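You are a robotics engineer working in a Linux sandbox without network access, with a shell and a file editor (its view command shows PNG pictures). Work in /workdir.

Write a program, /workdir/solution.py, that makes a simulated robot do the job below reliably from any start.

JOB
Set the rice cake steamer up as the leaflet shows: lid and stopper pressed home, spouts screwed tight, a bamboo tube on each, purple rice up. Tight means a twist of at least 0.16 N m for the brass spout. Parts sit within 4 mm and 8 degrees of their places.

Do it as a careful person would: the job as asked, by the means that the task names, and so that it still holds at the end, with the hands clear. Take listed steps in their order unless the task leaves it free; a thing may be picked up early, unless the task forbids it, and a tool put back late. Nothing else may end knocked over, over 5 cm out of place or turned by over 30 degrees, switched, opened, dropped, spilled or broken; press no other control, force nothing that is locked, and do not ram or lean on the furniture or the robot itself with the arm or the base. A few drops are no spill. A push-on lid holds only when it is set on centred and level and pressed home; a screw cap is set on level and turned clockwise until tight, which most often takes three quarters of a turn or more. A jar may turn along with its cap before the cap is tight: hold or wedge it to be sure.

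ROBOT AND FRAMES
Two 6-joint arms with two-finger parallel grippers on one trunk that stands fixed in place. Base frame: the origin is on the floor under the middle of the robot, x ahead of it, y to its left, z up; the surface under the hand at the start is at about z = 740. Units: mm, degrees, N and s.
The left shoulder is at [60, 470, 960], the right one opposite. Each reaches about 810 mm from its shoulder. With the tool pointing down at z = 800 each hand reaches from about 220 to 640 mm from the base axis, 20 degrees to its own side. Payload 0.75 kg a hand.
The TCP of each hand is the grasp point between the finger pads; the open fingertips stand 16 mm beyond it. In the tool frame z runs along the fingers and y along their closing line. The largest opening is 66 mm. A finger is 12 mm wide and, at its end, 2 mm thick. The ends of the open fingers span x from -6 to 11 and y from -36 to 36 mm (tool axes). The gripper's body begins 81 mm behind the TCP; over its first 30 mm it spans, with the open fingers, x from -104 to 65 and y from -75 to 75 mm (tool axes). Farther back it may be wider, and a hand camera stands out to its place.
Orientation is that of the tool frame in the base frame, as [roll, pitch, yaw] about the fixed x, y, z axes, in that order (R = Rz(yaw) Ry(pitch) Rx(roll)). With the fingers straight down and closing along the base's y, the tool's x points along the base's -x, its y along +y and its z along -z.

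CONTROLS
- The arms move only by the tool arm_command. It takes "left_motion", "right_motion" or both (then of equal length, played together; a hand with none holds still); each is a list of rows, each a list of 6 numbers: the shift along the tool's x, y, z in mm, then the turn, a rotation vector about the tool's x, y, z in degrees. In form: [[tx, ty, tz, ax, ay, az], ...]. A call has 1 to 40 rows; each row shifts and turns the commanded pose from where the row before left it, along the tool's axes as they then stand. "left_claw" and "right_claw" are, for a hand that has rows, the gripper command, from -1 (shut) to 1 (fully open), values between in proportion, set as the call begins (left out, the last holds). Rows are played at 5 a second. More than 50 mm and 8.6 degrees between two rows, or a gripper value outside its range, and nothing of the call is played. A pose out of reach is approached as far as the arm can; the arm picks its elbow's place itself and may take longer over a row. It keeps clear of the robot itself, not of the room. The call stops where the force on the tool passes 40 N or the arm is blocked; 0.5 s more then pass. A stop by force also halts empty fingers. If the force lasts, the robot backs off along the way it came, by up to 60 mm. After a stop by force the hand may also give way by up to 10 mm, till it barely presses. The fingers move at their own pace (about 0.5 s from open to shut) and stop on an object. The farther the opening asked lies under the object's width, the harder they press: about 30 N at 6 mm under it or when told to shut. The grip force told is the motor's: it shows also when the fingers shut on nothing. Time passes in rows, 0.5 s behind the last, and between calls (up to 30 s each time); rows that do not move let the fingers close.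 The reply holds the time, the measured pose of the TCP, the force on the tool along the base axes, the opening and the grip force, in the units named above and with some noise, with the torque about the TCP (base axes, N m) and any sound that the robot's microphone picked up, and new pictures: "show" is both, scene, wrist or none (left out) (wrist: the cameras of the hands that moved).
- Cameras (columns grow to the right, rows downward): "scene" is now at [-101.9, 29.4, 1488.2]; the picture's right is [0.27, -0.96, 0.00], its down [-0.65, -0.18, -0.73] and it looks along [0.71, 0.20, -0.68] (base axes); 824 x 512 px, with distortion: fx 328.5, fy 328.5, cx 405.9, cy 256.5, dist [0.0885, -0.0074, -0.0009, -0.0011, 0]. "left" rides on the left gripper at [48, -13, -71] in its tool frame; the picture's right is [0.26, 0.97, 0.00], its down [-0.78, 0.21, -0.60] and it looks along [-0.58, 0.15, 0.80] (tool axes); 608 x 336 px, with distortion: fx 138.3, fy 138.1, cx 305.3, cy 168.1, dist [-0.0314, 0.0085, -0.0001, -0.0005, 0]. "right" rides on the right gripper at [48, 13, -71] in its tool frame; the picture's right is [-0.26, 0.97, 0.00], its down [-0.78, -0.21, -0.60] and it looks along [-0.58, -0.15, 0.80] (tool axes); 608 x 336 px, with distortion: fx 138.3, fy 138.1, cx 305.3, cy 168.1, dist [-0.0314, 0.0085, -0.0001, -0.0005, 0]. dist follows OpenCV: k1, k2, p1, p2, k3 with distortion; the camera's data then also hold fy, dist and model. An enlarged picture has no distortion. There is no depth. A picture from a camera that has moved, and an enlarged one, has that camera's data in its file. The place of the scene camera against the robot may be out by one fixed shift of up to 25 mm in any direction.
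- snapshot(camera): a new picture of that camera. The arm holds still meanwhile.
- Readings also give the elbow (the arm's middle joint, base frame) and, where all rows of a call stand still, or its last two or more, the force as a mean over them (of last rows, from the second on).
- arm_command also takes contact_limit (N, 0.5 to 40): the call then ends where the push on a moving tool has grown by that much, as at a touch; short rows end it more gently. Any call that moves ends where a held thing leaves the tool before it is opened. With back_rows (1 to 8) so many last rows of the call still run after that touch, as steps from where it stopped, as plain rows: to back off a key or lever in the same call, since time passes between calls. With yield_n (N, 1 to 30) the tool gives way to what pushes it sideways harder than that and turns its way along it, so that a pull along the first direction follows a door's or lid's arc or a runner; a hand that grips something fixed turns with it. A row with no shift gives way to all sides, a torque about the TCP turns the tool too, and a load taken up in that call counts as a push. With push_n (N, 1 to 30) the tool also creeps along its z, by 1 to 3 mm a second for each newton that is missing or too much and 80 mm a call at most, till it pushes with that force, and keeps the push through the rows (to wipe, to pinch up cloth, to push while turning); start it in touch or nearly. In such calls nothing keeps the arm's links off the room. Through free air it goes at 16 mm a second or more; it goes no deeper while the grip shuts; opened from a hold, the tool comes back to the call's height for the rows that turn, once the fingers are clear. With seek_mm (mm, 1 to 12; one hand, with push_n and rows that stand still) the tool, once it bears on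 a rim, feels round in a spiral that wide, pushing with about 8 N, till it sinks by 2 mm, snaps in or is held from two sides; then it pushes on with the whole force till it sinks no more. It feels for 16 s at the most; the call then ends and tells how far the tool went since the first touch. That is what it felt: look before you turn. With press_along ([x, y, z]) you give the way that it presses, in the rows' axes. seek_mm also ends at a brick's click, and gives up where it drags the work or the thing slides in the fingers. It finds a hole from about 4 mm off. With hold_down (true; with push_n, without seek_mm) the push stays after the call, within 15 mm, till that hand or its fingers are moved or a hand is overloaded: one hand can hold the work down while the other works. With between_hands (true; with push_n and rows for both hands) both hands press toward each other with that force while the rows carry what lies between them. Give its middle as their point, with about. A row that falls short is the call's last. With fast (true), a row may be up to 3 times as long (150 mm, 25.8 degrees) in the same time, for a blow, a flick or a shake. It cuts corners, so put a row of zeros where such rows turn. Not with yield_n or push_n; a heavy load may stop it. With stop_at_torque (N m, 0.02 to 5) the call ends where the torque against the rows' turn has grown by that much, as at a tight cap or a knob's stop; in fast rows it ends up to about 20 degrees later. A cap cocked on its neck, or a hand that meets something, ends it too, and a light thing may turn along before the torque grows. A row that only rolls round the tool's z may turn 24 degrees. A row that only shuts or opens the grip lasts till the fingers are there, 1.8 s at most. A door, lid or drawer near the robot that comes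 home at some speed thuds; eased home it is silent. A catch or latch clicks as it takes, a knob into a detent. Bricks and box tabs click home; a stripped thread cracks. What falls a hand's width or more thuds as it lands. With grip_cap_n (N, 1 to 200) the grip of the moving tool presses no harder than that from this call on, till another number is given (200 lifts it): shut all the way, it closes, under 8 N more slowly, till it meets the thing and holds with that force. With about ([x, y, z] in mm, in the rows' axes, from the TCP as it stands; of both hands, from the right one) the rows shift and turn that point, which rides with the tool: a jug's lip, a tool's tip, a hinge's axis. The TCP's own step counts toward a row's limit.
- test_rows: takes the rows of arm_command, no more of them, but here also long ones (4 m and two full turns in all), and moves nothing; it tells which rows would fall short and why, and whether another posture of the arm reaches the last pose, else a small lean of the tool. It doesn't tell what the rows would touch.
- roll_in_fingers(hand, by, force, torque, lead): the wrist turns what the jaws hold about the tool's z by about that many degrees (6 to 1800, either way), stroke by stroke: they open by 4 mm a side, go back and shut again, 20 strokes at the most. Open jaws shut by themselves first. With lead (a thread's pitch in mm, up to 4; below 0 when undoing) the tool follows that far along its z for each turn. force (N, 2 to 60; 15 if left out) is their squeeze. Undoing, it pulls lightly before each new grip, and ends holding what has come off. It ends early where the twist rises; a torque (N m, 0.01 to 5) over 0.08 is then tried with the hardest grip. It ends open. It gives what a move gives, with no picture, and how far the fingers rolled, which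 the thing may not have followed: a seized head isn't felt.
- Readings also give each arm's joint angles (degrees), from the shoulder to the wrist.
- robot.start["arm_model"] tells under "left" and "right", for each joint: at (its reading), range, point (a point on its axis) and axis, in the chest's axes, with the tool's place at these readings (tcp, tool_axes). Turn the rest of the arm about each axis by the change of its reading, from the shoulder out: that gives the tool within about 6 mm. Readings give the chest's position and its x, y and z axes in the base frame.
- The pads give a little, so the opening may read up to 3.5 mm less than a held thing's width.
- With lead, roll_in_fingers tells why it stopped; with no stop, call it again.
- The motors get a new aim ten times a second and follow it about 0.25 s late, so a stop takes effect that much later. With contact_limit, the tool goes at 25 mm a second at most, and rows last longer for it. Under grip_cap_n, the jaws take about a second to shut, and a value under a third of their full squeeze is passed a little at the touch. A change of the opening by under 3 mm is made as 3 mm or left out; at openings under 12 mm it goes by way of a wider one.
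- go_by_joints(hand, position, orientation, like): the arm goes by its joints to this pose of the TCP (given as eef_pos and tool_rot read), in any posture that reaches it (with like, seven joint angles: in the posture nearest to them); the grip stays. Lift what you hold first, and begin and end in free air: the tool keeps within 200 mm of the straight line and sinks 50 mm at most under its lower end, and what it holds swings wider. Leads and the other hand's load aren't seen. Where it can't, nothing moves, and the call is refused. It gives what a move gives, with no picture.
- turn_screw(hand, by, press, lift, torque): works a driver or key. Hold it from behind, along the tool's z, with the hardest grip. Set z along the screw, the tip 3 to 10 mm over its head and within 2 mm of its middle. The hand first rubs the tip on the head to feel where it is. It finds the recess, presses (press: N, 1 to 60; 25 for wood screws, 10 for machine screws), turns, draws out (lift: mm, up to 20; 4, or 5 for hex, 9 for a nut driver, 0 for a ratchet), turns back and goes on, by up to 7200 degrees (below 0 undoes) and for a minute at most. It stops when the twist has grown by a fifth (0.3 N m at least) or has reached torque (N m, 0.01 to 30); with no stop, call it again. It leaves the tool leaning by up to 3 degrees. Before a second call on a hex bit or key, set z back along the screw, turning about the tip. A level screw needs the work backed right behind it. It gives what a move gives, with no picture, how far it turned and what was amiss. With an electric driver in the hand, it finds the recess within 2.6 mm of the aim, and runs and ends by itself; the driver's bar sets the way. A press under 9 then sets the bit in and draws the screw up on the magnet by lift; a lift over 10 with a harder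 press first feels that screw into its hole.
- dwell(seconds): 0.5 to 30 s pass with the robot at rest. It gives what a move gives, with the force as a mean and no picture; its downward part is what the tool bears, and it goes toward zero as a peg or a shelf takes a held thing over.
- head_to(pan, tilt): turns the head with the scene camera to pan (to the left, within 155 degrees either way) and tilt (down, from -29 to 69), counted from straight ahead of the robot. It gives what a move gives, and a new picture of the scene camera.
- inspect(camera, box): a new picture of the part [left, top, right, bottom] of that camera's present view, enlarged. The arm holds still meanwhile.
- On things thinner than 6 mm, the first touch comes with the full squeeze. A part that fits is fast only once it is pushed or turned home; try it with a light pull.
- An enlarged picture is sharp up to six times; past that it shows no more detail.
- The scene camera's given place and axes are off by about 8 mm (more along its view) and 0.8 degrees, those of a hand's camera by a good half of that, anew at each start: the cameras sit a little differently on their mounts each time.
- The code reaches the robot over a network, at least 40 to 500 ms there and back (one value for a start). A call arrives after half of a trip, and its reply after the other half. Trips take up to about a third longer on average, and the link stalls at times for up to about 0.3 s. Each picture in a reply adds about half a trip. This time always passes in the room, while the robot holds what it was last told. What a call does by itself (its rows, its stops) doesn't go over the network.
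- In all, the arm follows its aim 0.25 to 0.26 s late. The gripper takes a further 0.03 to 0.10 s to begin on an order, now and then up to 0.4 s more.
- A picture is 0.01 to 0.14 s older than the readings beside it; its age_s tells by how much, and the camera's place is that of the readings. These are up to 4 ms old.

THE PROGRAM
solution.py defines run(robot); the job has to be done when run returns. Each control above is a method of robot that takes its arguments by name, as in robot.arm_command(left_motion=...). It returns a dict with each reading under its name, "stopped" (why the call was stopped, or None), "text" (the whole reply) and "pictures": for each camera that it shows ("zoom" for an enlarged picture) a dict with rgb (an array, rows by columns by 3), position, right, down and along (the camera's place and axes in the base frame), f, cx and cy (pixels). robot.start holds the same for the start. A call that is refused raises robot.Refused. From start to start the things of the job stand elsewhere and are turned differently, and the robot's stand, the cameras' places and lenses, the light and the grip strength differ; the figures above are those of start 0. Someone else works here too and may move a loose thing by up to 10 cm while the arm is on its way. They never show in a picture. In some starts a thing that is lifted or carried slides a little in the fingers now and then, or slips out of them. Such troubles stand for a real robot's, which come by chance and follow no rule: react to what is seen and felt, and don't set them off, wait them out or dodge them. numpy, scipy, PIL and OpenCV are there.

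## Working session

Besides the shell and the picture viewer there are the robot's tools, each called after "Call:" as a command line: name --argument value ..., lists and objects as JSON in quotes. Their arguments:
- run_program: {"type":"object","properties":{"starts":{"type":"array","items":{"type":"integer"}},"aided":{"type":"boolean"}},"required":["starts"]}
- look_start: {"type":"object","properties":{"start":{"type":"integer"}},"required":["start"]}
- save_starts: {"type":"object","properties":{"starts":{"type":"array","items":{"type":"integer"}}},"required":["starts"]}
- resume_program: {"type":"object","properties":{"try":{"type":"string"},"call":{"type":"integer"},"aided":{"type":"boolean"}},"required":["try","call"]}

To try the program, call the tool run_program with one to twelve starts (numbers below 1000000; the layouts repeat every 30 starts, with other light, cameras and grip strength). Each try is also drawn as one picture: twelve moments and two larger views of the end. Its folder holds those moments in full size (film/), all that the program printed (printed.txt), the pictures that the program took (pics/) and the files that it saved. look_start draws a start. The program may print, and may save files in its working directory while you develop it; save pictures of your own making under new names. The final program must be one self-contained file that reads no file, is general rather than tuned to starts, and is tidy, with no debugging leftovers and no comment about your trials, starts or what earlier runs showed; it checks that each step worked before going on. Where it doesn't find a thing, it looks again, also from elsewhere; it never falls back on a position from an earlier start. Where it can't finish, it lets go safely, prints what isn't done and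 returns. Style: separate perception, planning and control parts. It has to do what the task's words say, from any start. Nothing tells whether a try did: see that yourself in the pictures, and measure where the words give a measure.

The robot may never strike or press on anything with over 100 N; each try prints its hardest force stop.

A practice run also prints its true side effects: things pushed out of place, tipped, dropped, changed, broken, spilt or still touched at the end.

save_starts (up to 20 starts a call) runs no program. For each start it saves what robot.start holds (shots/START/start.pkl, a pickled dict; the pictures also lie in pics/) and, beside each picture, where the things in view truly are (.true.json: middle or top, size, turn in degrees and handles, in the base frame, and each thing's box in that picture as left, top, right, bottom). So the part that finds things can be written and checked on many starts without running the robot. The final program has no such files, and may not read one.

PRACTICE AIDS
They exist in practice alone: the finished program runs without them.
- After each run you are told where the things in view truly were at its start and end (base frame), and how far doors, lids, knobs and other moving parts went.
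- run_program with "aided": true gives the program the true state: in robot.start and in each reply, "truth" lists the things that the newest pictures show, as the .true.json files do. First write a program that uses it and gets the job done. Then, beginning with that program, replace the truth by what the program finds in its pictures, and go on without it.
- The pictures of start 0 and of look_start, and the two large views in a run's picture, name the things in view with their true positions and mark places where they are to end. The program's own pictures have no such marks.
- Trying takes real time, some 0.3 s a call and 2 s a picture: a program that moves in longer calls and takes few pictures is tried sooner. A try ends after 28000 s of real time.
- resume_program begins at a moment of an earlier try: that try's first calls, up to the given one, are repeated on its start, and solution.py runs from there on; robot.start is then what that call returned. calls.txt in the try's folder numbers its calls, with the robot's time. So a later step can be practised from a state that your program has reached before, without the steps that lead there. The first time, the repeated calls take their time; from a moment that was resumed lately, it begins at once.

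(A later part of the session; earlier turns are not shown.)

Call:
run_program --starts '[41,32,37,42,44,48,34,45]' --aided true

```text
start 41: the program ran to its end; ended at 1167 s after 524 calls; force stops 0; side effects: none; picture: runs/023_start41/film.png
truly, at the start (base frame, mm): steamer boiler middle [366.0, 52.0, 792.0], turned 155.0 degrees; bamboo tube middle [450.0, -168.0, 819.0], turned 84.0 degrees; bamboo tube middle [405.0, -246.0, 819.0], turned -111.0 degrees; bamboo tube middle [525.0, -341.0, 815.0], turned -179.0 degrees; steamer lid middle [340.0, 362.0, 764.0], turned -11.0 degrees; cork stopper middle [489.0, 365.0, 758.0], turned -171.0 degrees; brass spout middle [325.0, -155.0, 764.0], turned 84.0 degrees; brass spout middle [315.0, -279.0, 757.0], turned -96.0 degrees; brass spout middle [362.0, -319.0, 757.0], turned 66.0 degrees; green tray middle [383.0, -231.0, 751.0], turned -96.0 degrees; blue tray middle [381.0, 355.0, 747.0], turned -86.0 degrees; leaflet middle [701.0, -48.0, 873.0], turned -102.0 degrees
truly, at the end (base frame, mm): steamer boiler middle [363.0, 55.0, 793.0], turned 154.0 degrees; bamboo tube middle [329.0, 98.0, 936.0], turned 170.0 degrees; bamboo tube middle [418.0, 62.0, 936.0], turned 40.0 degrees; bamboo tube middle [342.0, 4.0, 936.0], turned 8.0 degrees; steamer lid middle [363.0, 55.0, 857.0], turned -82.0 degrees; cork stopper middle [363.0, 55.0, 880.0], turned 139.0 degrees; brass spout middle [418.0, 63.0, 869.0], turned -180.0 degrees; brass spout middle [329.0, 99.0, 869.0], turned -151.0 degrees; brass spout middle [342.0, 4.0, 869.0], turned -125.0 degrees; blue tray middle [381.0, 355.0, 747.0], turned -86.0 degrees; green tray middle [380.0, -232.0, 751.0], turned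 -95.0 degrees
[306] Setback: the left arm was stopped: stopped in row 9 (left hand): the held thing left the tool; the commanded pose is now the measured one
[524] The steamer is set up.

start 32: the program ran to its end; ended at 1558 s after 639 calls; force stops 0; side effects: none; picture: runs/023_start32/film.png
truly, at the start (base frame, mm): steamer boiler middle [485.0, 69.0, 792.0], turned 151.0 degrees; bamboo tube middle [550.0, -135.0, 819.0], turned 90.0 degrees; bamboo tube middle [588.0, -277.0, 819.0], turned 166.0 degrees; bamboo tube middle [438.0, -286.0, 819.0], turned -49.0 degrees; steamer lid middle [456.0, 389.0, 764.0], turned -101.0 degrees; cork stopper middle [571.0, 350.0, 758.0], turned 0.0 degrees; brass spout middle [425.0, -135.0, 764.0], turned 90.0 degrees; brass spout middle [516.0, -290.0, 757.0], turned -144.0 degrees; brass spout middle [655.0, -223.0, 753.0], turned 43.0 degrees; green tray middle [490.0, -205.0, 751.0], turned -90.0 degrees; blue tray middle [490.0, 382.0, 747.0], turned -101.0 degrees
truly, at the end (base frame, mm): steamer boiler middle [411.0, 110.0, 793.0], turned 145.0 degrees; bamboo tube middle [382.0, 63.0, 936.0], turned 78.0 degrees; bamboo tube middle [386.0, 158.0, 936.0], turned -29.0 degrees; bamboo tube middle [466.0, 108.0, 936.0], turned -100.0 degrees; steamer lid middle [411.0, 110.0, 857.0], turned 148.0 degrees; cork stopper middle [411.0, 110.0, 880.0], turned -32.0 degrees; brass spout middle [466.0, 108.0, 869.0], turned -174.0 degrees; brass spout middle [386.0, 158.0, 869.0], turned -92.0 degrees; brass spout middle [382.0, 63.0, 869.0], turned -122.0 degrees; blue tray middle [490.0, 382.0, 747.0], turned -101.0 degrees; green tray middle [490.0, -205.0, 751.0], turned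 -90.0 degrees
[227] Setback: no free path for the right arm
[542] Setback: the tube does not go in
[639] The steamer is set up.

start 37: the program ran to its end; ended at 1397 s after 569 calls; force stops 0; side effects: none; picture: runs/023_start37/film.png
truly, at the start (base frame, mm): steamer boiler middle [403.0, 61.0, 792.0], turned 28.0 degrees; bamboo tube middle [434.0, -157.0, 819.0], turned 92.0 degrees; bamboo tube middle [394.0, -238.0, 819.0], turned -35.0 degrees; bamboo tube middle [548.0, -328.0, 815.0], turned 159.0 degrees; steamer lid middle [345.0, 351.0, 764.0], turned -35.0 degrees; cork stopper middle [495.0, 293.0, 758.0], turned 36.0 degrees; brass spout middle [309.0, -161.0, 764.0], turned 92.0 degrees; brass spout middle [300.0, -277.0, 757.0], turned 105.0 degrees; brass spout middle [493.0, -235.0, 757.0], turned -77.0 degrees; green tray middle [376.0, -229.0, 751.0], turned -88.0 degrees; blue tray middle [399.0, 357.0, 747.0], turned -103.0 degrees; leaflet middle [694.0, 131.0, 873.0], turned -90.0 degrees
truly, at the end (base frame, mm): steamer boiler middle [402.0, 65.0, 793.0], turned 28.0 degrees; bamboo tube middle [375.0, 18.0, 936.0], turned -129.0 degrees; bamboo tube middle [457.0, 65.0, 936.0], turned 147.0 degrees; bamboo tube middle [375.0, 113.0, 936.0], turned -104.0 degrees; steamer lid middle [402.0, 65.0, 857.0], turned -90.0 degrees; cork stopper middle [402.0, 65.0, 880.0], turned 6.0 degrees; brass spout middle [457.0, 65.0, 869.0], turned -171.0 degrees; brass spout middle [375.0, 113.0, 869.0], turned -139.0 degrees; brass spout middle [375.0, 18.0, 869.0], turned -122.0 degrees; blue tray middle [398.0, 357.0, 747.0], turned -103.0 degrees; green tray middle [376.0, -230.0, 751.0], turned -88.0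 degrees
[480] Setback: the tube does not go in
[515] Setback: no free path for the right arm
[522] Setback: no free path for the right arm
[529] Setback: no free path for the right arm
[536] Setback: no free path for the right arm
[569] The steamer is set up.

start 42: the program ran to its end; ended at 628 s after 244 calls; force stops 0; side effects: none; picture: runs/023_start42/film.png
truly, at the start (base frame, mm): steamer boiler middle [479.0, 49.0, 792.0], turned 160.0 degrees; bamboo tube middle [563.0, -223.0, 819.0], turned 84.0 degrees; bamboo tube middle [407.0, -261.0, 819.0], turned 52.0 degrees; bamboo tube middle [482.0, -354.0, 819.0], turned -70.0 degrees; steamer lid middle [444.0, 334.0, 764.0], turned -101.0 degrees; cork stopper middle [600.0, 317.0, 758.0], turned 36.0 degrees; brass spout middle [439.0, -210.0, 764.0], turned 84.0 degrees; brass spout middle [468.0, -296.0, 757.0], turned 172.0 degrees; brass spout middle [588.0, -291.0, 757.0], turned 54.0 degrees; green tray middle [496.0, -286.0, 751.0], turned -96.0 degrees
truly, at the end (base frame, mm): steamer boiler middle [430.0, 92.0, 793.0], turned 161.0 degrees; bamboo tube middle [563.0, -222.0, 819.0], turned 84.0 degrees; bamboo tube middle [408.0, -261.0, 819.0], turned 52.0 degrees; bamboo tube middle [482.0, -354.0, 819.0], turned -70.0 degrees; steamer lid middle [430.0, 92.0, 857.0], turned 161.0 degrees; cork stopper middle [600.0, 317.0, 758.0], turned 36.0 degrees; brass spout middle [484.0, 103.0, 869.0], turned -149.0 degrees; brass spout middle [367.0, -109.0, 753.0], turned -89.0 degrees; blue tray middle [478.0, 327.0, 747.0], turned -101.0 degrees; green tray middle [497.0, -286.0, 751.0], turned -96.0 degrees
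[179] Setback: no free path for the right arm
[184] Setback: no free path for the right arm
[189] Setback: no free path for the right arm
[194] Setback: no free path for the right arm
[199] Setback: no free path for the right arm
[232] Setback: no free path for the right arm
[244] Not done: spout, 1 of 3 fitted.
[244] Not done: stopper, 0 of 1 fitted.
[244] Not done: tube, 0 of 3 fitted.

start 44: the program ran to its end; ended at 1159 s after 532 calls; force stops 0; side effects: none; picture: runs/023_start44/film.png
truly, at the start (base frame, mm): steamer boiler middle [516.0, -18.0, 792.0], turned 18.0 degrees; bamboo tube middle [601.0, -210.0, 819.0], turned 88.0 degrees; bamboo tube middle [603.0, -324.0, 819.0], turned -94.0 degrees; bamboo tube middle [572.0, -363.0, 819.0], turned -139.0 degrees; steamer lid middle [527.0, 322.0, 764.0], turned -14.0 degrees; cork stopper middle [659.0, 342.0, 758.0], turned -85.0 degrees; brass spout middle [476.0, -207.0, 764.0], turned 88.0 degrees; brass spout middle [428.0, -315.0, 757.0], turned 76.0 degrees; brass spout middle [537.0, -281.0, 757.0], turned 73.0 degrees; green tray middle [539.0, -279.0, 751.0], turned -92.0 degrees
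truly, at the end (base frame, mm): steamer boiler middle [424.0, 131.0, 793.0], turned 23.0 degrees; bamboo tube middle [456.0, 176.0, 936.0], turned 155.0 degrees; bamboo tube middle [605.0, -324.0, 819.0], turned -93.0 degrees; bamboo tube middle [439.0, -253.0, 819.0], turned 91.0 degrees; steamer lid middle [424.0, 131.0, 857.0], turned -155.0 degrees; cork stopper middle [424.0, 131.0, 880.0], turned -121.0 degrees; brass spout middle [456.0, 176.0, 869.0], turned -156.0 degrees; brass spout middle [448.0, 81.0, 869.0], turned -119.0 degrees; brass spout middle [370.0, 135.0, 869.0], turned -106.0 degrees; blue tray middle [543.0, 323.0, 747.0], turned -93.0 degrees; green tray middle [541.0, -279.0, 751.0], turned -91.0 degrees
[506] Setback: no free path for the right arm
[509] Setback: no free path for the right arm
[512] Setback: no free path for the right arm
[515] Setback: no free path for the right arm
[518] Setback: no free path for the right arm
[521] Setback: no free path for the right arm
[524] Setback: no free path for the right arm
[532] Not done: tube, 1 of 3 fitted.

start 48: the program ran to its end; ended at 526 s after 209 calls; force stops 0; side effects: none; picture: runs/023_start48/film.png
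truly, at the start (base frame, mm): steamer boiler middle [499.0, 20.0, 792.0], turned -158.0 degrees; bamboo tube middle [550.0, -185.0, 819.0], turned 90.0 degrees; bamboo tube middle [489.0, -294.0, 819.0], turned 154.0 degrees; bamboo tube middle [555.0, -355.0, 819.0], turned -159.0 degrees; steamer lid middle [442.0, 277.0, 764.0], turned -3.0 degrees; cork stopper middle [571.0, 300.0, 758.0], turned 157.0 degrees; brass spout middle [425.0, -185.0, 764.0], turned 90.0 degrees; brass spout middle [647.0, -268.0, 753.0], turned 102.0 degrees; brass spout middle [493.0, -227.0, 757.0], turned 169.0 degrees; green tray middle [490.0, -255.0, 751.0], turned -90.0 degrees; blue tray middle [490.0, 292.0, 747.0], turned -89.0 degrees
truly, at the end (base frame, mm): steamer boiler middle [416.0, 81.0, 793.0], turned -153.0 degrees; bamboo tube middle [550.0, -185.0, 819.0], turned 90.0 degrees; bamboo tube middle [489.0, -294.0, 819.0], turned 154.0 degrees; bamboo tube middle [555.0, -355.0, 819.0], turned -159.0 degrees; steamer lid middle [416.0, 81.0, 857.0], turned 27.0 degrees; cork stopper middle [567.0, 300.0, 758.0], turned 156.0 degrees; brass spout middle [347.0, 72.0, 869.0], turned 58.0 degrees; brass spout middle [647.0, -268.0, 753.0], turned 102.0 degrees; brass spout middle [493.0, -227.0, 757.0], turned 169.0 degrees; blue tray middle [484.0, 292.0, 747.0], turned -89.0 degrees; green tray middle [490.0, -255.0, 751.0], turned -90.0 degrees
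[120] Setback: the fingers closed to 20 mm on the spout
[136] Setback: the fingers closed to 20 mm on the spout
[152] Setback: the fingers closed to 20 mm on the spout
[168] Setback: the fingers closed to 20 mm on the spout
[185] Setback: the fingers closed to 20 mm on the spout
[203] Setback: the fingers closed to 20 mm on the spout
[209] Not done: spout, 0 of 3 fitted.
[209] Not done: stopper, 0 of 1 fitted.
[209] Not done: tube, 0 of 3 fitted.

start 34: the program ran to its end; ended at 1398 s after 639 calls; force stops 6, the hardest at 42 N; side effects: none; picture: runs/023_start34/film.png
truly, at the start (base frame, mm): steamer boiler middle [424.0, -7.0, 792.0], turned 39.0 degrees; bamboo tube middle [521.0, -236.0, 819.0], turned 88.0 degrees; bamboo tube middle [286.0, -361.0, 815.0], turned 142.0 degrees; bamboo tube middle [552.0, -340.0, 819.0], turned 113.0 degrees; steamer lid middle [375.0, 322.0, 765.0], turned -26.0 degrees; cork stopper middle [542.0, 302.0, 758.0], turned -149.0 degrees; brass spout middle [396.0, -231.0, 764.0], turned 88.0 degrees; brass spout middle [461.0, -321.0, 757.0], turned 2.0 degrees; brass spout middle [348.0, -279.0, 757.0], turned 117.0 degrees; green tray middle [458.0, -304.0, 751.0], turned -92.0 degrees; blue tray middle [430.0, 300.0, 747.0], turned -92.0 degrees; leaflet middle [707.0, 93.0, 873.0], turned -87.0 degrees
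truly, at the end (base frame, mm): steamer boiler middle [383.0, 55.0, 793.0], turned 37.0 degrees; bamboo tube middle [521.0, -236.0, 819.0], turned 88.0 degrees; bamboo tube middle [286.0, -361.0, 815.0], turned 142.0 degrees; bamboo tube middle [552.0, -339.0, 819.0], turned 113.0 degrees; steamer lid middle [383.0, 55.0, 857.0], turned 34.0 degrees; cork stopper middle [383.0, 55.0, 881.0], turned 106.0 degrees; brass spout middle [438.0, 59.0, 869.0], turned -147.0 degrees; brass spout middle [352.0, 100.0, 869.0], turned -78.0 degrees; brass spout middle [359.0, 5.0, 869.0], turned -75.0 degrees; blue tray middle [430.0, 300.0, 747.0], turned -92.0 degrees; green tray middle [458.0, -304.0, 751.0], turned -92.0 degrees
[62] Setback: the lid did not snap home
[469] Setback: the stopper did not snap home
[510] Setback: the stopper did not snap home
[551] Setback: the stopper did not snap home
[591] Setback: the stopper did not snap home
[635] Setback: the stopper did not snap home
[639] Not done: stopper, 0 of 1 fitted.
[639] Not done: tube, 0 of 3 fitted.

start 45: the program ran to its end; ended at 1274 s after 587 calls; force stops 2, the hardest at 43 N; side effects: none; picture: runs/023_start45/film.png
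truly, at the start (base frame, mm): steamer boiler middle [414.0, -22.0, 792.0], turned -86.0 degrees; bamboo tube middle [498.0, -221.0, 819.0], turned 101.0 degrees; bamboo tube middle [510.0, -318.0, 819.0], turned -167.0 degrees; bamboo tube middle [449.0, -279.0, 819.0], turned -43.0 degrees; steamer lid middle [399.0, 275.0, 764.0], turned -100.0 degrees; cork stopper middle [522.0, 264.0, 758.0], turned 96.0 degrees; brass spout middle [376.0, -245.0, 764.0], turned 101.0 degrees; brass spout middle [368.0, -416.0, 757.0], turned -26.0 degrees; brass spout middle [346.0, -325.0, 757.0], turned -90.0 degrees; blue tray middle [433.0, 269.0, 747.0], turned -100.0 degrees; green tray middle [453.0, -301.0, 751.0], turned -79.0 degrees
truly, at the end (base frame, mm): steamer boiler middle [366.0, 60.0, 793.0], turned -89.0 degrees; bamboo tube middle [498.0, -221.0, 819.0], turned 101.0 degrees; bamboo tube middle [510.0, -318.0, 819.0], turned -167.0 degrees; bamboo tube middle [388.0, -395.0, 819.0], turned -84.0 degrees; steamer lid middle [366.0, 60.0, 857.0], turned 154.0 degrees; cork stopper middle [366.0, 60.0, 880.0], turned 96.0 degrees; brass spout middle [421.0, 63.0, 869.0], turned -121.0 degrees; brass spout middle [342.0, 10.0, 869.0], turned 158.0 degrees; brass spout middle [336.0, 105.0, 869.0], turned -167.0 degrees; green tray middle [453.0, -301.0, 751.0], turned -79.0 degrees; blue tray middle [433.0, 269.0, 747.0], turned -100.0 degrees
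[36] Setback: the left arm was stopped: stopped in row 8 (left hand): the held thing left the tool; the commanded pose is now the measured one
[351] Setback: the spout is not as it was in the fingers
[482] Setback: the stopper did not snap home
[519] Setback: the stopper did not snap home
[568] Setback: no free path for the right arm
[575] Setback: no free path for the right arm
[587] Not done: tube, 0 of 3 fitted.
```

```bash
cd /workdir; cat > dev/sh.sh <<'E'
#!/bin/bash
# sh.sh run from to [width] : log lines between two call numbers
awk -v a=$2 -v b=$3 '{n=substr($1,2)+0} n>=a && n<=b' /workdir/runs/$1/debug.txt | grep -v CHECKPOINT | cut -c1-${4:-200}
E
chmod +x dev/sh.sh; dev/sh.sh 023_start48 88 137 230
```

```text
[88 226s]    match lid:0.78/215 d[ 2.8  5.1  1.6 -0.4  0.1 -1.1] boiler:0.45/52 d[-5.4 -0.   0.8  0.1 -0.2 -1.2] stopper:0.35/34 d[-0.2  2.1  0.  -1.2  1.7  0.1]
[88 226s]    vs lid true [416.0, 81.0, 857.0] y27 t0 err [ 9.6  6.4 -0.2] lean 0.9 y148
[88 226s] STEP real 414 blu[503,301,746]l1 gre[510,-250,750]l1 boi[426,88,793]l0 lid[426,87,857]l1F lea[712,94,871]l0 tub[565,-177,819]l1 tub[505,-288,820]l0 tub[573,-351,819]l1 spo[508,-219,757]l102 spo[663,-260,754]l102 spo[439,
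[89 233s]  follow l [ 288.6  450.3 1062.5] err [-1.5  0.4  1.8] [ 0.  -0.5  0.1] F [-0.9  0.8  0.1] T [-0.03 -0.05 -0.01] gap 41.9 0.1
[89 233s] TAKE right spout [ 439.1  -178.47  764.  ] cost 2.3 pitch 20 roll 0 h 25 aux False
[90 239s]  follow r [ 427.2 -234.   909.1] err [ 0.6 -1.9  1.1] [-0.1 -0.1  0. ] F [-0.1  0.4  0.1] T [0.02 0.06 0.02] gap 34.9 0.1
[91 239s]    match spout:0.85/162 d[ 1.7 -2.3  0.6 -0.2 -1.4 -0.1] tube:0.77/65 d[ 1.8 -2.1  2.8  0.1 -1.2 -0.1] spout:0.80/170 d[-2.8  3.7 -1.5  0.8  1.1  0. ]
[91 239s]    vs spout true [425.0, -185.0, 764.0] y90 t0 err [13.7  6.4  0.2] lean 0.2 y-0
[92 244s]  follow r [ 441.  -194.7  825.5] err [2.4 0.5 1.6] [ 0.2 -0.4  0.1] F [1.4 0.5 0. ] T [-0.03  0.08  0.04] gap 34.9 0.1
[93 244s]    match spout:0.82/205 d[-1.5  0.3 -1.9  0.2 -0.5  0.3] tube:0.79/30 d[-2.   1.3 -0.1  0.2 -0.5  0.3] spout:0.74/97 d[ 0.9  0.5  2.3  0.6  0.3 -0.1]
[93 244s]    vs spout true [425.0, -185.0, 764.0] y90 t0 err [12.7  5.4 -0.1] lean 0.1 y-0
[94 248s]  follow r [ 436.5 -188.7  799.9] err [-1.1 -1.  -0.1] [-0.2  0.1 -0. ] F [-0.8 -0.4 -0.1] T [ 0.02 -0.07 -0.04] gap 34.9 0.0
[95 248s]    match spout:0.82/195 d[-0.6  0.3 -0.3 -0.1 -0.3  0.1] spout:0.77/86 d[-0.2 -0.1  1.1  0.4  0.3  0.1]
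[95 248s]    vs spout true [425.0, -185.0, 764.0] y90 t0 err [11.9  5.1  0.1] lean 0.1 y-0
[96 252s]  follow r [ 436.5 -180.3  777. ] err [-0.3 -0.9  0.3] [-0.2  0.   0.1] F [ 1.1  0.3 -1.1] T [-0.01  0.08  0.  ] gap 34.9 0.1
[96 252s] SQUEEZE spout [ 2.3 -0.4  7.6]
[97 254s] TOOK gap 19.8
[98 256s]  follow r [ 435.9 -181.2  813.3] err [-0.8 -1.6 -3.9] [-0.4  0.4  0.1] F [ 0.9  0.  -1.2] T [-0.03  0.1   0.03] gap 19.8 32.7
[99 256s]    match spout:0.81/159 d[-0.1  1.1  0.2  0.6 -0.1 -0. ]
[99 256s] HOLD [2.2 0.1 7.6] axis [-0.33 -0.   -0.94]
[99 256s]    vs spout true [424.0, -185.0, 800.0] y90 t0 err [11.8  4.3  0.4] lean 0.2 y0
[100 261s]  follow r [408.8   2.3 913.2] err [-1.1  0.1 -0.9] [-0.3  0.1  0.2] F [ 0.4 -0.7 -0.9] T [-0.08  0.02  0.02] gap 19.8 32.9
[101 261s]    match lid:0.71/100 d[ 0.7  0.3  1.7  0.6  0.2 -0.1] boiler:0.55/206 d[-0.6 -1.1  1.8 -0.2 -0.5 -0.4] spout:0.87/113 d[ 0.1  0.  -0.1 -0.1 -0.3  0.1] stopper:0.70/17 d[-0.8  2.   0.  -0.2 -0.8  0.1]
[101 261s]    vs lid true [416.0, 81.0, 857.0] y27 t0 err [8.8 4.8 0.2] lean 0.7 y148
[102 266s]  follow r [372.2  86.4 903.5] err [-0.2 -0.6 -0.6] [-0.3 -0.  -0.1] F [-2.4 -2.3 -1.9] T [ 0.01 -0.02  0.04] gap 19.8 32.8
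[103 266s]    match spout:0.75/161 d[-0.1 -0.   0.  -0.1  0.1 -0. ]
[103 266s] HOLD [2.2 0.1 7.7] axis [-0.33  0.   -0.94]
[103 266s]    vs spout true [366.0, 84.0, 890.0] y58 t0 err [6.5 2.9 0.5] lean 0.4 y-32
[104 266s]    match lid:0.72/160 d[ 0.3  1.3 -0.5  0.3  0.2 -0.1] boiler:0.56/86 d[-2.1  0.7  0.2  0.6 -0.1  0.4] spout:0.81/84 d[ 0.1 -0.1  0.1  0.1 -0.1 -0. ] stopper:0.73/29 d[ 2.3  3.5 -3.8  0.  -0.2 -0.1]
[104 266s]    vs lid true [416.0, 81.0, 857.0] y27 t0 err [9.  4.4 0.2] lean 0.7 y148
[105 272s]  follow r [373.   86.6 886. ] err [ 0.2  0.1 -0.9] [ 0.2  0.2 -0. ] F [ 2.3  3.5 -1. ] T [-0.08  0.   -0.02] gap 19.8 32.3
[105 272s] BROUGHT [0.  0.2 4.1] lean 0.8 q [61. 49. 48. -1. 63.  3.]
[106 275s]  follow r [372.6  87.4 883.3] err [-0.4  0.8  2.4] [ 0.3 -0.1 -0. ] F [ 0.  -0.4  0. ] T [ 0.01  0.01 -0.01] gap 19.8 33.1
[106 275s] LOWERED to -1 [-0.4  1.   1.4] F [ 0.  -0.4  0. ]
[108 279s]  follow r [364.2  72.8 925.2] err [ 0.3  0.3 -5. ] [-0.4  0.1 -0.1] F [2.5 4.2 1. ] T [-0.07  0.09  0.01] gap 34.8 0.1
[109 279s]    match spout:0.81/206 d[ 0.4  1.1 -0.7 -0.8 -0.9 -0.1] lid:0.66/190 d[-0.2 -0.8  0.4 -0.   0.2 -0.3]
[109 279s]    vs spout true [365.0, 84.0, 869.0] y58 t0 err [7.9 4.5 0.7] lean 0.2 y-32
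[110 287s]  follow r [ 289.9 -448.3 1060.2] err [-0.3  1.6 -0. ] [ 0.5 -0.3 -0.1] F [ 1.1  0.3 -1. ] T [0.03 0.02 0.03] gap 34.8 0.0
[110 287s] STEP real 479 blu[503,299,746]l1 gre[508,-252,750]l1 boi[425,86,793]l0 lid[425,85,857]l1F lea[711,91,871]l0 tub[563,-179,820]l0 tub[503,-290,820]l0 tub[571,-353,819]l1 spo[506,-222,756]l102 spo[660,-262,754]l102 spo[373
[110 287s] TAKE left spout [372.94  88.52 869.68] cost 3.0 pitch 0 roll 0 h 10 aux False
[111 291s]  follow l [398.4 166.1 964.2] err [ 0.7  0.4 -2.9] [ 0.2  0.1 -0.2] F [-1.5  1.  -2.1] T [-0.07 -0.05 -0.01] gap 41.9 0.1
[112 291s]    match spout:0.85/192 d[-0.6  3.1  0.6 -0.7  0.3 -0.1] boiler:0.56/361 d[-0.4  1.6  0.5 -0.   0.1 -0.9] lid:0.61/488 d[ 0.3 -3.  -0.3  1.1 -0.3 -0.2] stopper:0.63/74 d[-13.7  -5.1  11.8   0.2  -1.1  -0.2]
[112 291s]    vs spout true [365.0, 84.0, 869.0] y58 t0 err [7.7 6.3 1.5] lean 0.5 y-32
[113 296s]  follow l [375.5  88.2 922. ] err [ 0.8 -0.   0.5] [ 0.  -0.1  0. ] F [ 1.1 -1.4  0.2] T [0.01 0.06 0.02] gap 41.9 0.0
[114 296s]    match spout:0.79/222 d[ 1.  -1.3  1.6  1.5  0.9 -0.2] lid:0.59/199 d[-0.9  0.5  1.2 -0.7 -0.1  0.4]
[114 296s]    vs spout true [365.0, 84.0, 869.0] y58 t0 err [6.6 5.5 2.4] lean 0.3 y-32
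[115 300s]  follow l [374.3  87.  897.3] err [ 0.7  0.1 -0.1] [ 0.2 -0.1  0.1] F [-0.3 -0.1 -0.3] T [ 0.04 -0.02  0.  ] gap 41.9 0.0
[116 300s]    match spout:0.79/203 d[ 0.8 -0.3 -0.   0.7  0.5 -0.1] lid:0.64/206 d[ 0.4  0.5  1.2 -0.2 -0.6  0.1]
[116 300s]    vs spout true [365.0, 84.0, 869.0] y58 t0 err [6.6 5.3 2.3] lean 0.4 y-33
[117 304s]  follow l [374.2  85.3 873.1] err [ 0.7 -1.5  0.7] [-0.1 -0.2 -0. ] F [-0.2  0.5 -0.5] T [-0.08 -0.02  0.  ] gap 41.9 0.1
[118 306s]  follow l [373.8  85.7 871.4] err [ 0.4 -1.2 -0.9] [-0.1 -0.3  0. ] F [ 2.1 -3.4  0.2] T [0.06 0.07 0.01] gap 41.9 0.1
[119 307s]  follow l [373.5  87.3 871.4] err [ 0.1  0.5 -0.9] [ 0.1  0.  -0.1] F [-1.2  1.1 -0.7] T [-0.04 -0.07 -0.01] gap 41.9 0.1
[119 307s] SQUEEZE spout [ 2.7 -0.4 10.1]
[120 309s] PRINT Setback: the fingers closed to 20 mm on the spout
[123 315s]  follow l [373.1  86.2 921.1] err [-1.2 -0.3 -1.2] [ 0.1  0.2 -0.2] F [-0.2 -1.5  0.1] T [0.1  0.01 0.  ] gap 40.8 0.1
[124 320s]  follow l [ 290.5  448.4 1061.1] err [-0.  -1.4  0.6] [-0.1 -0.3 -0.2] F [ 1.1 -0.9  1.2] T [-0.01  0.08 -0.03] gap 40.8 0.1
[128 321s]    match blue tray:0.82/113 d[-1.9 -5.8 -3.5 -0.1 -0.1 -0.2]
[128 321s]    match green tray:0.75/124 d[-1.5 -5.2  1.9 -0.  -0.3  0.2]
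[128 321s]    match boiler:0.60/344 d[-1.8  0.7  2.2  0.3  0.5 -0.9] lid:0.72/373 d[-0.4 -1.  -0.6  0.6  0.2 -0.2] spout:0.83/104 d[-0.5 -3.8 -1.3 -0.7 -0.6 -0.5]
[128 321s]    match leaflet:0.82/40 d[-4.2 -1.3  1.   0.2 -0.   0.4]
[128 321s]    match tube:0.84/162 d[-0.1 -0.1  0.2 -0.   0.   0. ]
[128 321s]    match tube:0.81/166 d[-0.7  0.6  0.8  0.   0.1  0. ]
[128 321s]    match tube:0.84/122 d[-0.1  1.   0.4  0.1 -0.  -0. ]
[128 321s]    match spout:0.87/87 d[ 1.5  0.8 -1.2 -0.3 -0.1 -0. ]
[128 321s]    match spout:0.86/78 d[ 2.7 -2.9 -1.1 -0.4  0.6 -0. ]
[128 321s]    match stopper:0.75/57 d[-0.9 -0.1 -0.2 -0.1  0.1 -0. ]
[128 321s] STOCK blu[493,299,746]l1 gre[504,-251,750]l1 boi[424,87,793]l0 lid[424,87,858]l0F lea[706,91,871]l1 tub[562,-179,820]l0 tub[502,-289,820]l0 tub[570,-351,819]l0 spo[505,-223,756]l102 spo[659,-261,754]l102 spo[368,87,871]
[128 321s] STEP real 516 blu[493,299,746]l1 gre[504,-251,750]l1 boi[424,87,793]l0 lid[424,87,858]l0F lea[706,91,871]l1 tub[562,-179,820]l0 tub[502,-289,820]l0 tub[570,-351,819]l0 spo[505,-223,756]l102 spo[659,-261,754]l102 spo[368
[128 321s] TAKE left spout [368.35  86.67 871.1 ] cost 3.9 pitch 0 roll 0 h 10 aux False
[129 331s]  follow l [394.6 163.5 967.2] err [ 0.2 -0.  -0.8] [-0.1 -0.  -0. ] F [-1.   0.   0.1] T [-0.06 -0.06  0.01] gap 40.8 0.1
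[130 331s]    match spout:0.84/194 d[ 0.7  0.4 -1.3 -0.2  0.1  0.2] boiler:0.63/364 d[-2.2  0.4  1.7  0.   0.6 -0.2] lid:0.62/490 d[-1.9 -1.6 -2.8  0.6  0.2  0.4] stopper:0.66/73 d[-0.7 -0.4  0.7  0.  -0.1 -0. ]
[130 331s]    vs spout true [361.0, 81.0, 869.0] y58 t0 err [7.3 5.5 2. ] lean 0.4 y-33
[131 336s]  follow l [369.9  83.9 922.1] err [ 0.  -0.2  0.1] [-0.1 -0.1 -0.1] F [0.1 0.7 0.3] T [-0.07 -0.05  0.  ] gap 40.8 0.0
[132 336s]    match spout:0.79/211 d[-0.2  0.2  0.5  1.1  0.5  0.1] lid:0.60/151 d[-0.  -0.2  0.1  0.2  0.1  0.3]
[132 336s]    vs spout true [361.0, 81.0, 869.0] y58 t0 err [7.1 5.4 2.3] lean 0.3 y-33
[133 340s]  follow l [369.8  84.8 896.4] err [ 0.2  1.2 -0.9] [ 0.2 -0.  -0.3] F [ 0.3 -0.8  0.5] T [0.08 0.02 0.03] gap 40.8 0.0
[134 340s]    match spout:0.78/199 d[0.3 0.  0.4 0.5 0.3 0. ] lid:0.67/135 d[ 0.7  0.1  1.5 -0.5 -0.3  0.4]
[134 340s]    vs spout true [361.0, 81.0, 869.0] y58 t0 err [7.2 5.3 2.2] lean 0.4 y-33
[135 344s]  follow l [370.3  83.1 871.9] err [ 0.7 -0.5 -0.3] [ 0.  -0.1 -0.2] F [ 0.8 -1.4  1.1] T [ 0.09  0.03 -0.01] gap 40.8 0.0
[135 344s] SQUEEZE spout [ 3.8 -0.5 10.8]
[136 346s] PRINT Setback: the fingers closed to 20 mm on the spout
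```

```bash
cd /workdir; dev/sh.sh 023_start34 44 90 170 | grep -v match; dev/sh.sh 023_start34 450 472 170 | grep -v match;  dev/sh.sh 023_start45 468 522 170 | grep -v match | grep -v follow
```

```text
[46 129s]  follow l [420.5  -4.1 879.7] err [-0.8 -0.1 -2.1] [ 0.   0.4 -0.1] F [ 1.9 -1.7 -2.7] T [0.   0.02 0.03] gap 27.7 33.9
[51 133s] BROUGHT [ 0.3  0.7 11.2] lean 0.4 q [-53.  44.  59.   1.  62.  -2.]
[52 136s]  follow l [421.9  -3.3 872.5] err [0.4 1.  1.7] [-0.2 -0.1  0. ] F [ 0.3  1.7 -3.1] T [-0.11 -0.03  0.04] gap 27.7 33.5
[52 136s] LOWERED to 3.0 [0.5 0.9 4.7] F [ 0.3  1.7 -3.1]
[53 137s]  follow l [421.9  -4.6 872.6] err [ 0.4 -0.5  1.8] [-0.2 -0.1  0.2] F [ 1.3 -1.1 -1.9] T [0.02 0.   0.01] gap 27.7 33.0
[53 137s] LOWERED to 3.0 [ 0.5 -0.6  4.8] F [ 1.3 -1.1 -1.9]
[53 137s] INSERTED [ 0.5 -0.6  4.8]
[54 139s]  press [ -0.  -0. -12.] l [422.6  -2.9 869.9] err [ 0.7  1.6 -2.7] [0.1 0.1 0.4] F [ 5.1 -5.3 14.5] T [ 0.   -0.06  0.07] gap 27.7 33.0
[55 141s]  press [ -0.  -0. -18.] l [422.5  -2.9 869.6] err [-0.1  0.1 -0.3] [-0.3 -0.1 -0. ] F [  8.1 -10.9  22. ] T [-0.03  0.05  0.  ] gap 27.7 33.6
[56 143s]  press [ -0.  -0. -24.] l [422.4  -2.9 869.6] err [-0.1 -0.  -0. ] [-0.2 -0.2  0. ] F [ 11.7 -14.6  29. ] T [0.2  0.02 0.08] gap 27.7 32.9
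[57 144s]  press [ -0.  -0. -30.] l [422.3  -2.8 869.4] err [-0.2  0.1 -0.2] [-0.4 -0.2 -0. ] F [  8.3 -11.9  29.8] T [-0.23 -0.32  0.04] gap 27.7 32.7
[58 146s]    reply: stops so far: 1, the hardest at 40 N | stopped in row 3 (left hand): the force on the tool passed its limit at 40 N (the readings are from after the s
[58 146s]  press [ -0.  -0. -36.] l [422.7  -2.7 870.3] err [0.4 0.1 0.9] [-0.2 -0.2  0. ] F [ 0.1 -1.9 -2. ] T [ 0.03 -0.01  0.  ] gap 27.7 33.1
[59 147s]    reply: stops so far: 1, the hardest at 40 N
[60 148s]    reply: stops so far: 1, the hardest at 40 N
[61 151s]    reply: stops so far: 1, the hardest at 40 N
[61 151s]  follow l [413.2   8.1 911.3] err [-0.6 -0.3 -6.4] [ 0.6  0.4 -0. ] F [ 1.9 -2.3 -0.6] T [0.09 0.05 0.  ] gap 41.7 0.1
[62 151s]    vs lid true [422.0, -6.0, 858.0] y39 t0 err [-0.7  2.7  1.2] lean 0.2 y160
[62 151s] PRINT Setback: the lid did not snap home
[63 155s]    reply: stops so far: 1, the hardest at 40 N
[64 156s]    reply: stops so far: 1, the hardest at 40 N
[65 161s]    reply: stops so far: 1, the hardest at 40 N
[65 161s]  follow l [ 290.   450.2 1062.1] err [ 0.3 -0.2  2.2] [ 0.1 -0.4  0.2] F [-0.7 -1.1  0.4] T [0.04 0.1  0.03] gap 41.7 0.1
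[66 162s]    reply: stops so far: 1, the hardest at 40 N
[69 162s] STOCK blu[426,305,746]l1 gre[458,-302,750]l0 boi[421,-3,793]l1 lid[421,-3,859]l0 lea[610,92,871]l0 tub[521,-232,820]l0 tub[553,-336,819]l0 tub[287,-360,815]l0 s
[69 162s] STEP real 354 blu[426,305,746]l1 gre[458,-302,750]l0 boi[421,-3,793]l1 lid[421,-3,859]l0 lea[610,92,871]l0 tub[521,-232,820]l0 tub[553,-336,819]l0 tub[287,-360,
[69 162s] TAKE left lid [421.38  -2.73 858.77] cost 5.7 pitch 15 roll 0 h 22.75 aux False
[70 173s]    reply: stops so far: 1, the hardest at 40 N
[70 173s]  follow l [443.5  89.4 967.3] err [ 2.6 -0.5  3.3] [-0.4 -0.5  0.2] F [ 0.9 -0.4  0.4] T [-0.05 -0.05  0.04] gap 41.7 0.1
[71 173s]    vs lid true [422.0, -6.0, 858.0] y39 t0 err [-0.7  3.2  1. ] lean 0.3 y159
[72 178s]    reply: stops so far: 1, the hardest at 40 N
[72 178s]  follow l [412.8   4.5 920.3] err [ 0.5 -0.3  1.8] [-0.1 -0.2 -0.1] F [ 1.3 -2.   0.9] T [0.09 0.06 0.01] gap 41.7 0.2
[73 178s]    vs lid true [422.0, -6.0, 858.0] y39 t0 err [-0.8  3.1  1.1] lean 0.3 y160
[74 182s]    reply: stops so far: 1, the hardest at 40 N
[74 182s]  follow l [417.9  -0.4 896.9] err [ 0.8 -1.   2.4] [-0.2 -0.1  0.3] F [ 0.2 -0.6 -0.4] T [ 0.   -0.04  0.03] gap 41.7 0.1
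[75 182s]    vs lid true [422.0, -6.0, 858.0] y39 t0 err [-0.8  3.1  1.1] lean 0.3 y160
[76 186s]    reply: stops so far: 1, the hardest at 40 N
[76 186s]  follow l [423.2  -3.5 871.5] err [1.3 0.  1.2] [-0.1 -0.2  0.3] F [ 0.9 -0.7  0.1] T [-0.01 -0.01 -0.01] gap 41.7 0.1
[77 188s]    reply: stops so far: 1, the hardest at 40 N
[77 188s]  follow l [421.8  -3.2 870.1] err [-0.   0.3 -0.2] [ 0.1  0.  -0.1] F [ 0.6 -1.3 -0.1] T [0.06 0.02 0.01] gap 41.7 0.1
[77 188s] SQUEEZE lid [ 2.8 -0.2  7.8]
[78 189s]    reply: stops so far: 1, the hardest at 40 N
[78 189s] TOOK gap 26.9
[79 192s]    reply: stops so far: 1, the hardest at 40 N
[79 192s]  follow l [421.1  -1.2 899.8] err [ -0.5   1.7 -10.5] [1.1 0.7 0.1] F [ 0.9  0.6 -3.9] T [-0.04 -0.06  0.01] gap 26.9 32.4
[80 192s] HOLD [ 2.8 -0.   7.9] axis [-0.26  0.   -0.97]
[80 192s]    vs lid true [421.0, -4.0, 888.0] y39 t1 err [-0.6  3.4  0.7] lean 1.6 y160
[81 194s]    reply: stops so far: 1, the hardest at 40 N
[81 194s]  follow l [422.2  -3.  894.1] err [-0.   0.5 -4.2] [ 0.2  0.4 -0. ] F [ 0.5 -1.1 -2.8] T [ 0.01 -0.01  0.01] gap 26.9 33.1
[82 194s] HOLD [ 2.8 -0.   7.9] axis [-0.26  0.   -0.97]
[82 194s]    vs lid true [423.0, -6.0, 882.0] y38 t1 err [-1.5  3.5  1. ] lean 0.9 y158
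[83 194s]    vs boiler true [422.0, -6.0, 793.0] y39 t0 err [-0.9  3.1 -0.1] lean 0.4 y38
[84 198s]    reply: stops so far: 1, the hardest at 40 N
[84 198s]  follow l [421.6  -2.8 878.7] err [-0.3  0.4 -2.9] [ 0.2  0.2 -0.1] F [ 1.1 -0.8 -2.1] T [0.05 0.02 0.  ] gap 26.9 33.3
[87 200s]    reply: stops so far: 1, the hardest at 40 N
[88 201s]    reply: stops so far: 1, the hardest at 40 N
[89 202s]    reply: stops so far: 1, the hardest at 40 N
[90 203s]    reply: stops so far: 1, the hardest at 40 N
[452 1036s]    reply: stops so far: 1, the hardest at 40 N
[453 1037s]    reply: stops so far: 1, the hardest at 40 N
[454 1038s]    reply: stops so far: 1, the hardest at 40 N
[455 1038s]    reply: stops so far: 1, the hardest at 40 N
[456 1039s]    reply: stops so far: 1, the hardest at 40 N
[456 1039s] BROUGHT [-0.5  0.8 16.8] lean 0.1 q [-53.  37.  63.   0.  79.   3.]
[457 1042s]    reply: stops so far: 1, the hardest at 40 N
[457 1042s]  follow l [384.2  51.7 905.8] err [-0.2 -0.1  6. ] [-0.4 -0.4  0. ] F [-1.6  0.1  0.8] T [ 0.02  0.05 -0.01] gap 26.5 33.7
[457 1042s] LOWERED to 4.0 [-0.  -0.3  9.9] F [-1.6  0.1  0.8]
[458 1044s]    reply: stops so far: 1, the hardest at 40 N
[458 1044s]  press [-0. -0. -2.] l [384.   52.3 905. ] err [-0.2  0.6  1.2] [0.1 0.1 0. ] F [ 0.  -1.2  1.3] T [0.01 0.04 0.  ] gap 26.5 32.6
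[459 1051s]    reply: stops so far: 1, the hardest at 40 N
[459 1051s] STIR l [383.2  53.5 900.7]  F [-0.5  0.8 -0.5] T [-0.06  0.01  0.  ] gap 26.5 33.2
[460 1053s]    reply: stops so far: 1, the hardest at 40 N
[460 1053s]  follow l [383.5  52.8 899.3] err [-0.8  0.8  0.5] [ 0.2  0.2 -0. ] F [-1.6  2.8  0. ] T [-0.01 -0.03  0.  ] gap 26.5 32.9
[460 1053s] LOWERED to 3.0 [-0.9  0.9  3.5] F [-1.6  2.8  0. ]
[460 1053s] INSERTED [-0.9  0.9  3.5]
[461 1055s]    reply: stops so far: 1, the hardest at 40 N
[461 1055s]  press [ -0.  -0. -12.] l [383.   53.2 897.8] err [-0.5  0.4 -1.5] [0.1 0.1 0. ] F [ 1.5 -1.8 18.9] T [0.   0.11 0.02] gap 26.5 33.3
[462 1057s]    reply: stops so far: 1, the hardest at 40 N
[462 1057s]  press [ -0.  -0. -18.] l [382.9  53.5 897.4] err [-0.1  0.3 -0.4] [-0.2 -0.1  0. ] F [ 6.1 -5.8 24.5] T [0.06 0.05 0.01] gap 26.5 33.2
[463 1058s]    reply: stops so far: 1, the hardest at 40 N
[463 1058s]  press [ -0.  -0. -24.] l [382.2  54.3 894. ] err [-0.7  0.8 -3.4] [ 0.1  0.1 -0.1] F [ 4.5 -5.3 26.5] T [-0.07  0.06  0.03] gap 26.1 32.9
[464 1060s]    reply: stops so far: 1, the hardest at 40 N
[464 1060s]  press [ -0.  -0. -30.] l [382.2  54.3 893.8] err [-0.  -0.  -0.2] [-0.2 -0.   0. ] F [ 6.8 -9.5 38. ] T [0.   0.21 0.01] gap 26.1 32.5
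[465 1061s]    reply: stops so far: 2, the hardest at 42 N | stopped in row 2 (left hand): the force on the tool passed its limit at 42 N (the readings are from after the
[465 1061s]  press [ -0.  -0. -36.] l [382.4  54.5 895. ] err [0.2 0.2 1.2] [-0.1 -0.2  0. ] F [-2.5  3.6  0.2] T [-0.07 -0.03  0.05] gap 26.1 33.6
[466 1062s]    reply: stops so far: 2, the hardest at 42 N
[467 1064s]    reply: stops so far: 2, the hardest at 42 N
[468 1066s]    reply: stops so far: 2, the hardest at 42 N
[468 1066s]  follow l [381.8  55.2 941.2] err [-0.5  0.4 -4.1] [ 0.2  0.3 -0.1] F [-1.3  2.1 -1. ] T [-0.08 -0.07 -0.03] gap 42.1 0.1
[469 1066s]    vs stopper true [385.0, 52.0, 881.0] y178 t0 err [-2.7  3.  -0.2] lean 2.1 y-36
[469 1066s] PRINT Setback: the stopper did not snap home
[470 1069s]    reply: stops so far: 2, the hardest at 42 N
[471 1070s]    reply: stops so far: 2, the hardest at 42 N
[472 1075s]    reply: stops so far: 2, the hardest at 42 N
[472 1075s]  follow l [ 288.6  449.1 1061.4] err [-0.6 -0.5  1.3] [-0.  -0.4 -0.3] F [0.9 0.2 0.2] T [-0.02  0.12 -0.04] gap 42.1 0.0
[468 1030s] BROUGHT [ 0.1  0.3 15.7] lean 0.8 q [-54.  34.  69.   0.  76.   2.]
[469 1032s] LOWERED to 4.0 [ 1.  -2.2  9.5] F [-0.3 -0.5  4.6]
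[470 1034s]  press [-0. -0. -2.] l [371.6  55.6 903.7] err [-0.2  0.5  0.8] [ 0.1 -0.1  0. ] F [ 0.1 -0.5  9.1] T [ 0.17  0.05 -0.01] gap 26.4 32.6
[471 1042s] STIR l [371.8  55.3 903.8]  F [0.  0.8 0.7] T [-0.03  0.02 -0.04] gap 26.4 33.1
[472 1043s]  press [-0. -0. -2.] l [371.8  55.3 903.5] err [-0.   0.   1.7] [ 0. -0.  0.] F [-1.9  0.6  0.7] T [0.02 0.02 0.  ] gap 26.4 33.4
[473 1051s] STIR l [371.8  56.6 902. ]  F [-0.8  1.2 -0.4] T [-0.03  0.01  0.01] gap 26.4 32.8
[474 1052s] LOWERED to 3.0 [ 0.8 -1.2  4. ] F [-0.2  0.6 -0.9]
[474 1052s] INSERTED [ 0.8 -1.2  4. ]
[475 1054s]  press [ -0.  -0. -12.] l [371.1  56.8 894.2] err [-0.7  0.9 -5.1] [ 0.4  0.4 -0. ] F [ 2.1 -2.6 15.3] T [-0.06 -0.04  0.02] gap 26.4 32.9
[476 1056s]  press [ -0.  -0. -18.] l [371.3  56.9 894. ] err [ 0.2  0.1 -0.2] [-0.1 -0.1  0. ] F [ 3.  -3.  28.1] T [ 0.23 -0.17  0.02] gap 26.4 33.0
[477 1058s]  press [ -0.  -0. -24.] l [371.4  56.9 893.9] err [ 0.1 -0.  -0.1] [-0.1 -0.1  0. ] F [ 2.5 -4.6 35.4] T [ 0.32 -0.15 -0.01] gap 26.4 32.9
[478 1059s]    reply: stops so far: 1, the hardest at 43 N | stopped in row 4 (left hand): the force on the tool passed its limit at 43 N (the readings are from after the
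[478 1059s]  press [ -0.  -0. -30.] l [370.9  56.8 894.7] err [-0.5 -0.1  0.8] [ 0.  -0.2 -0.1] F [-2.4  2.   6.3] T [-0.07  0.01  0.  ] gap 26.4 32.7
[479 1060s]    reply: stops so far: 1, the hardest at 43 N
[480 1061s]    reply: stops so far: 1, the hardest at 43 N
[481 1064s]    reply: stops so far: 1, the hardest at 43 N
[482 1064s]    vs stopper true [367.0, 59.0, 881.0] y63 t0 err [ 1.5  0.9 -0.7] lean 1.8 y-36
[482 1064s] PRINT Setback: the stopper did not snap home
[483 1067s]    reply: stops so far: 1, the hardest at 43 N
[484 1068s]    reply: stops so far: 1, the hardest at 43 N
[485 1073s]    reply: stops so far: 1, the hardest at 43 N
[486 1074s]    reply: stops so far: 1, the hardest at 43 N
[489 1074s] STOCK blu[440,274,745]l1 gre[454,-301,750]l0 boi[368,61,792]l0 lid[368,61,858]l0F lea[663,-70,872]l1 tub[500,-219,819]l0 tub[451,-278,819]l0 tub[512,-317,819]
[489 1074s] STEP real 1453 blu[440,274,745]l1 gre[454,-301,750]l0 boi[368,61,792]l0 lid[368,61,858]l0F lea[663,-70,872]l1 tub[500,-219,819]l0 tub[451,-278,819]l0 tub[512,
[489 1074s] TAKE left stopper [368.14  61.27 881.21] cost 1.6 pitch 0 roll 0 h 22 aux False
[490 1082s]    reply: stops so far: 1, the hardest at 43 N
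[492 1082s]    vs stopper true [367.0, 59.0, 881.0] y63 t0 err [1.  2.  0.7] lean 1.3 y-36
[493 1088s]    reply: stops so far: 1, the hardest at 43 N
[494 1088s]    vs stopper true [367.0, 59.0, 881.0] y63 t0 err [1.1 2.  0.7] lean 1.3 y-36
[495 1092s]    reply: stops so far: 1, the hardest at 43 N
[496 1092s]    vs stopper true [367.0, 59.0, 881.0] y63 t0 err [1.1 2.  0.8] lean 1.4 y-36
[497 1095s]    reply: stops so far: 1, the hardest at 43 N
[497 1095s] SQUEEZE stopper [ 4.1 -0.2  8.6]
[498 1097s]    reply: stops so far: 1, the hardest at 43 N
[498 1097s] TOOK gap 26.4
[499 1099s]    reply: stops so far: 1, the hardest at 43 N
[500 1099s] HOLD [ 4.6 -0.1  7.5] axis [ 0.02  0.01 -1.  ]
[500 1099s]    vs stopper true [366.0, 59.0, 920.0] y63 t1 err [1.1 1.9 2.4] lean 0.5 y-37
[501 1102s]    reply: stops so far: 1, the hardest at 43 N
[502 1102s] HOLD [ 4.7 -0.2  7.3] axis [ 0.02  0.01 -1.  ]
[502 1102s]    vs stopper true [367.0, 58.0, 912.0] y53 t2 err [0.5 1.7 2.1] lean 0.1 y-47
[503 1102s]    vs lid true [367.0, 59.0, 857.0] y154 t0 err [1.1 2.3 0.6] lean 0.3 y-86
[504 1106s]    reply: stops so far: 1, the hardest at 43 N
[507 1110s]    reply: stops so far: 1, the hardest at 43 N
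[507 1110s] BROUGHT [ 0.2  0.1 16.9] lean 0.1 q [-54.  36.  66.   0.  80.   2.]
[508 1113s]    reply: stops so far: 1, the hardest at 43 N
[508 1113s] LOWERED to 4.0 [ 0.3 -0.3 11.5] F [-2.8  2.5 -1.3]
[509 1114s]    reply: stops so far: 1, the hardest at 43 N
[509 1114s]  press [-0. -0. -2.] l [370.8  58.2 905.1] err [-0.4  0.9  0. ] [0.1 0.1 0. ] F [-0.6  0.5 -0.7] T [-0.1  -0.02  0.01] gap 26.4 32.9
[510 1122s]    reply: stops so far: 1, the hardest at 43 N
[510 1122s] STIR l [370.7  58.7 905.3]  F [ 1.1 -1.3  1.2] T [ 0.03  0.05 -0.02] gap 26.4 33.1
[511 1124s]    reply: stops so far: 1, the hardest at 43 N
[511 1124s]  press [-0. -0. -2.] l [369.8  59.7 901. ] err [-0.8  1.  -2.3] [0.1 0.2 0. ] F [ 1.7 -3.   1.6] T [ 0.05  0.02 -0.03] gap 26.4 33.2
[511 1124s] INSERTED [-1.3  2.2  5.4]
[512 1126s]    reply: stops so far: 1, the hardest at 43 N
[512 1126s]  press [ -0.  -0. -12.] l [370.   59.8 900.1] err [ 0.2  0.1 -0.9] [-0.2 -0.1  0. ] F [ 5.3 -5.4 20.5] T [0.13 0.11 0.02] gap 26.4 32.8
[513 1127s]    reply: stops so far: 1, the hardest at 43 N
[513 1127s]  press [ -0.  -0. -18.] l [369.2  60.4 896.9] err [-0.8  0.6 -3.2] [-0.1  0.1  0. ] F [  6.1 -10.3  18.9] T [0.09 0.07 0.03] gap 26.4 32.9
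[514 1129s]    reply: stops so far: 1, the hardest at 43 N
[514 1129s]  press [ -0.  -0. -24.] l [369.   61.2 894.1] err [-0.2  0.8 -2.7] [-0.2 -0.1  0. ] F [ 5.4 -9.  30. ] T [ 0.2  -0.13  0.03] gap 26.4 33.6
[515 1130s]    reply: stops so far: 2, the hardest at 43 N | stopped in row 5 (left hand): the force on the tool passed its limit at 40 N (the readings are from after the
[515 1130s]  press [ -0.  -0. -30.] l [368.5  61.3 894.6] err [-0.5  0.1  0.4] [-0.4 -0.5  0. ] F [-2.   1.6  0.5] T [-0.05  0.01 -0.01] gap 26.4 32.8
[516 1131s]    reply: stops so far: 2, the hardest at 43 N
[517 1133s]    reply: stops so far: 2, the hardest at 43 N
[518 1135s]    reply: stops so far: 2, the hardest at 43 N
[519 1135s]    vs stopper true [367.0, 59.0, 881.0] y46 t0 err [0.9 2.4 1.6] lean 1.5 y-50
[519 1135s] PRINT Setback: the stopper did not snap home
[520 1138s]    reply: stops so far: 2, the hardest at 43 N
[521 1139s]    reply: stops so far: 2, the hardest at 43 N
[522 1144s]    reply: stops so far: 2, the hardest at 43 N
```

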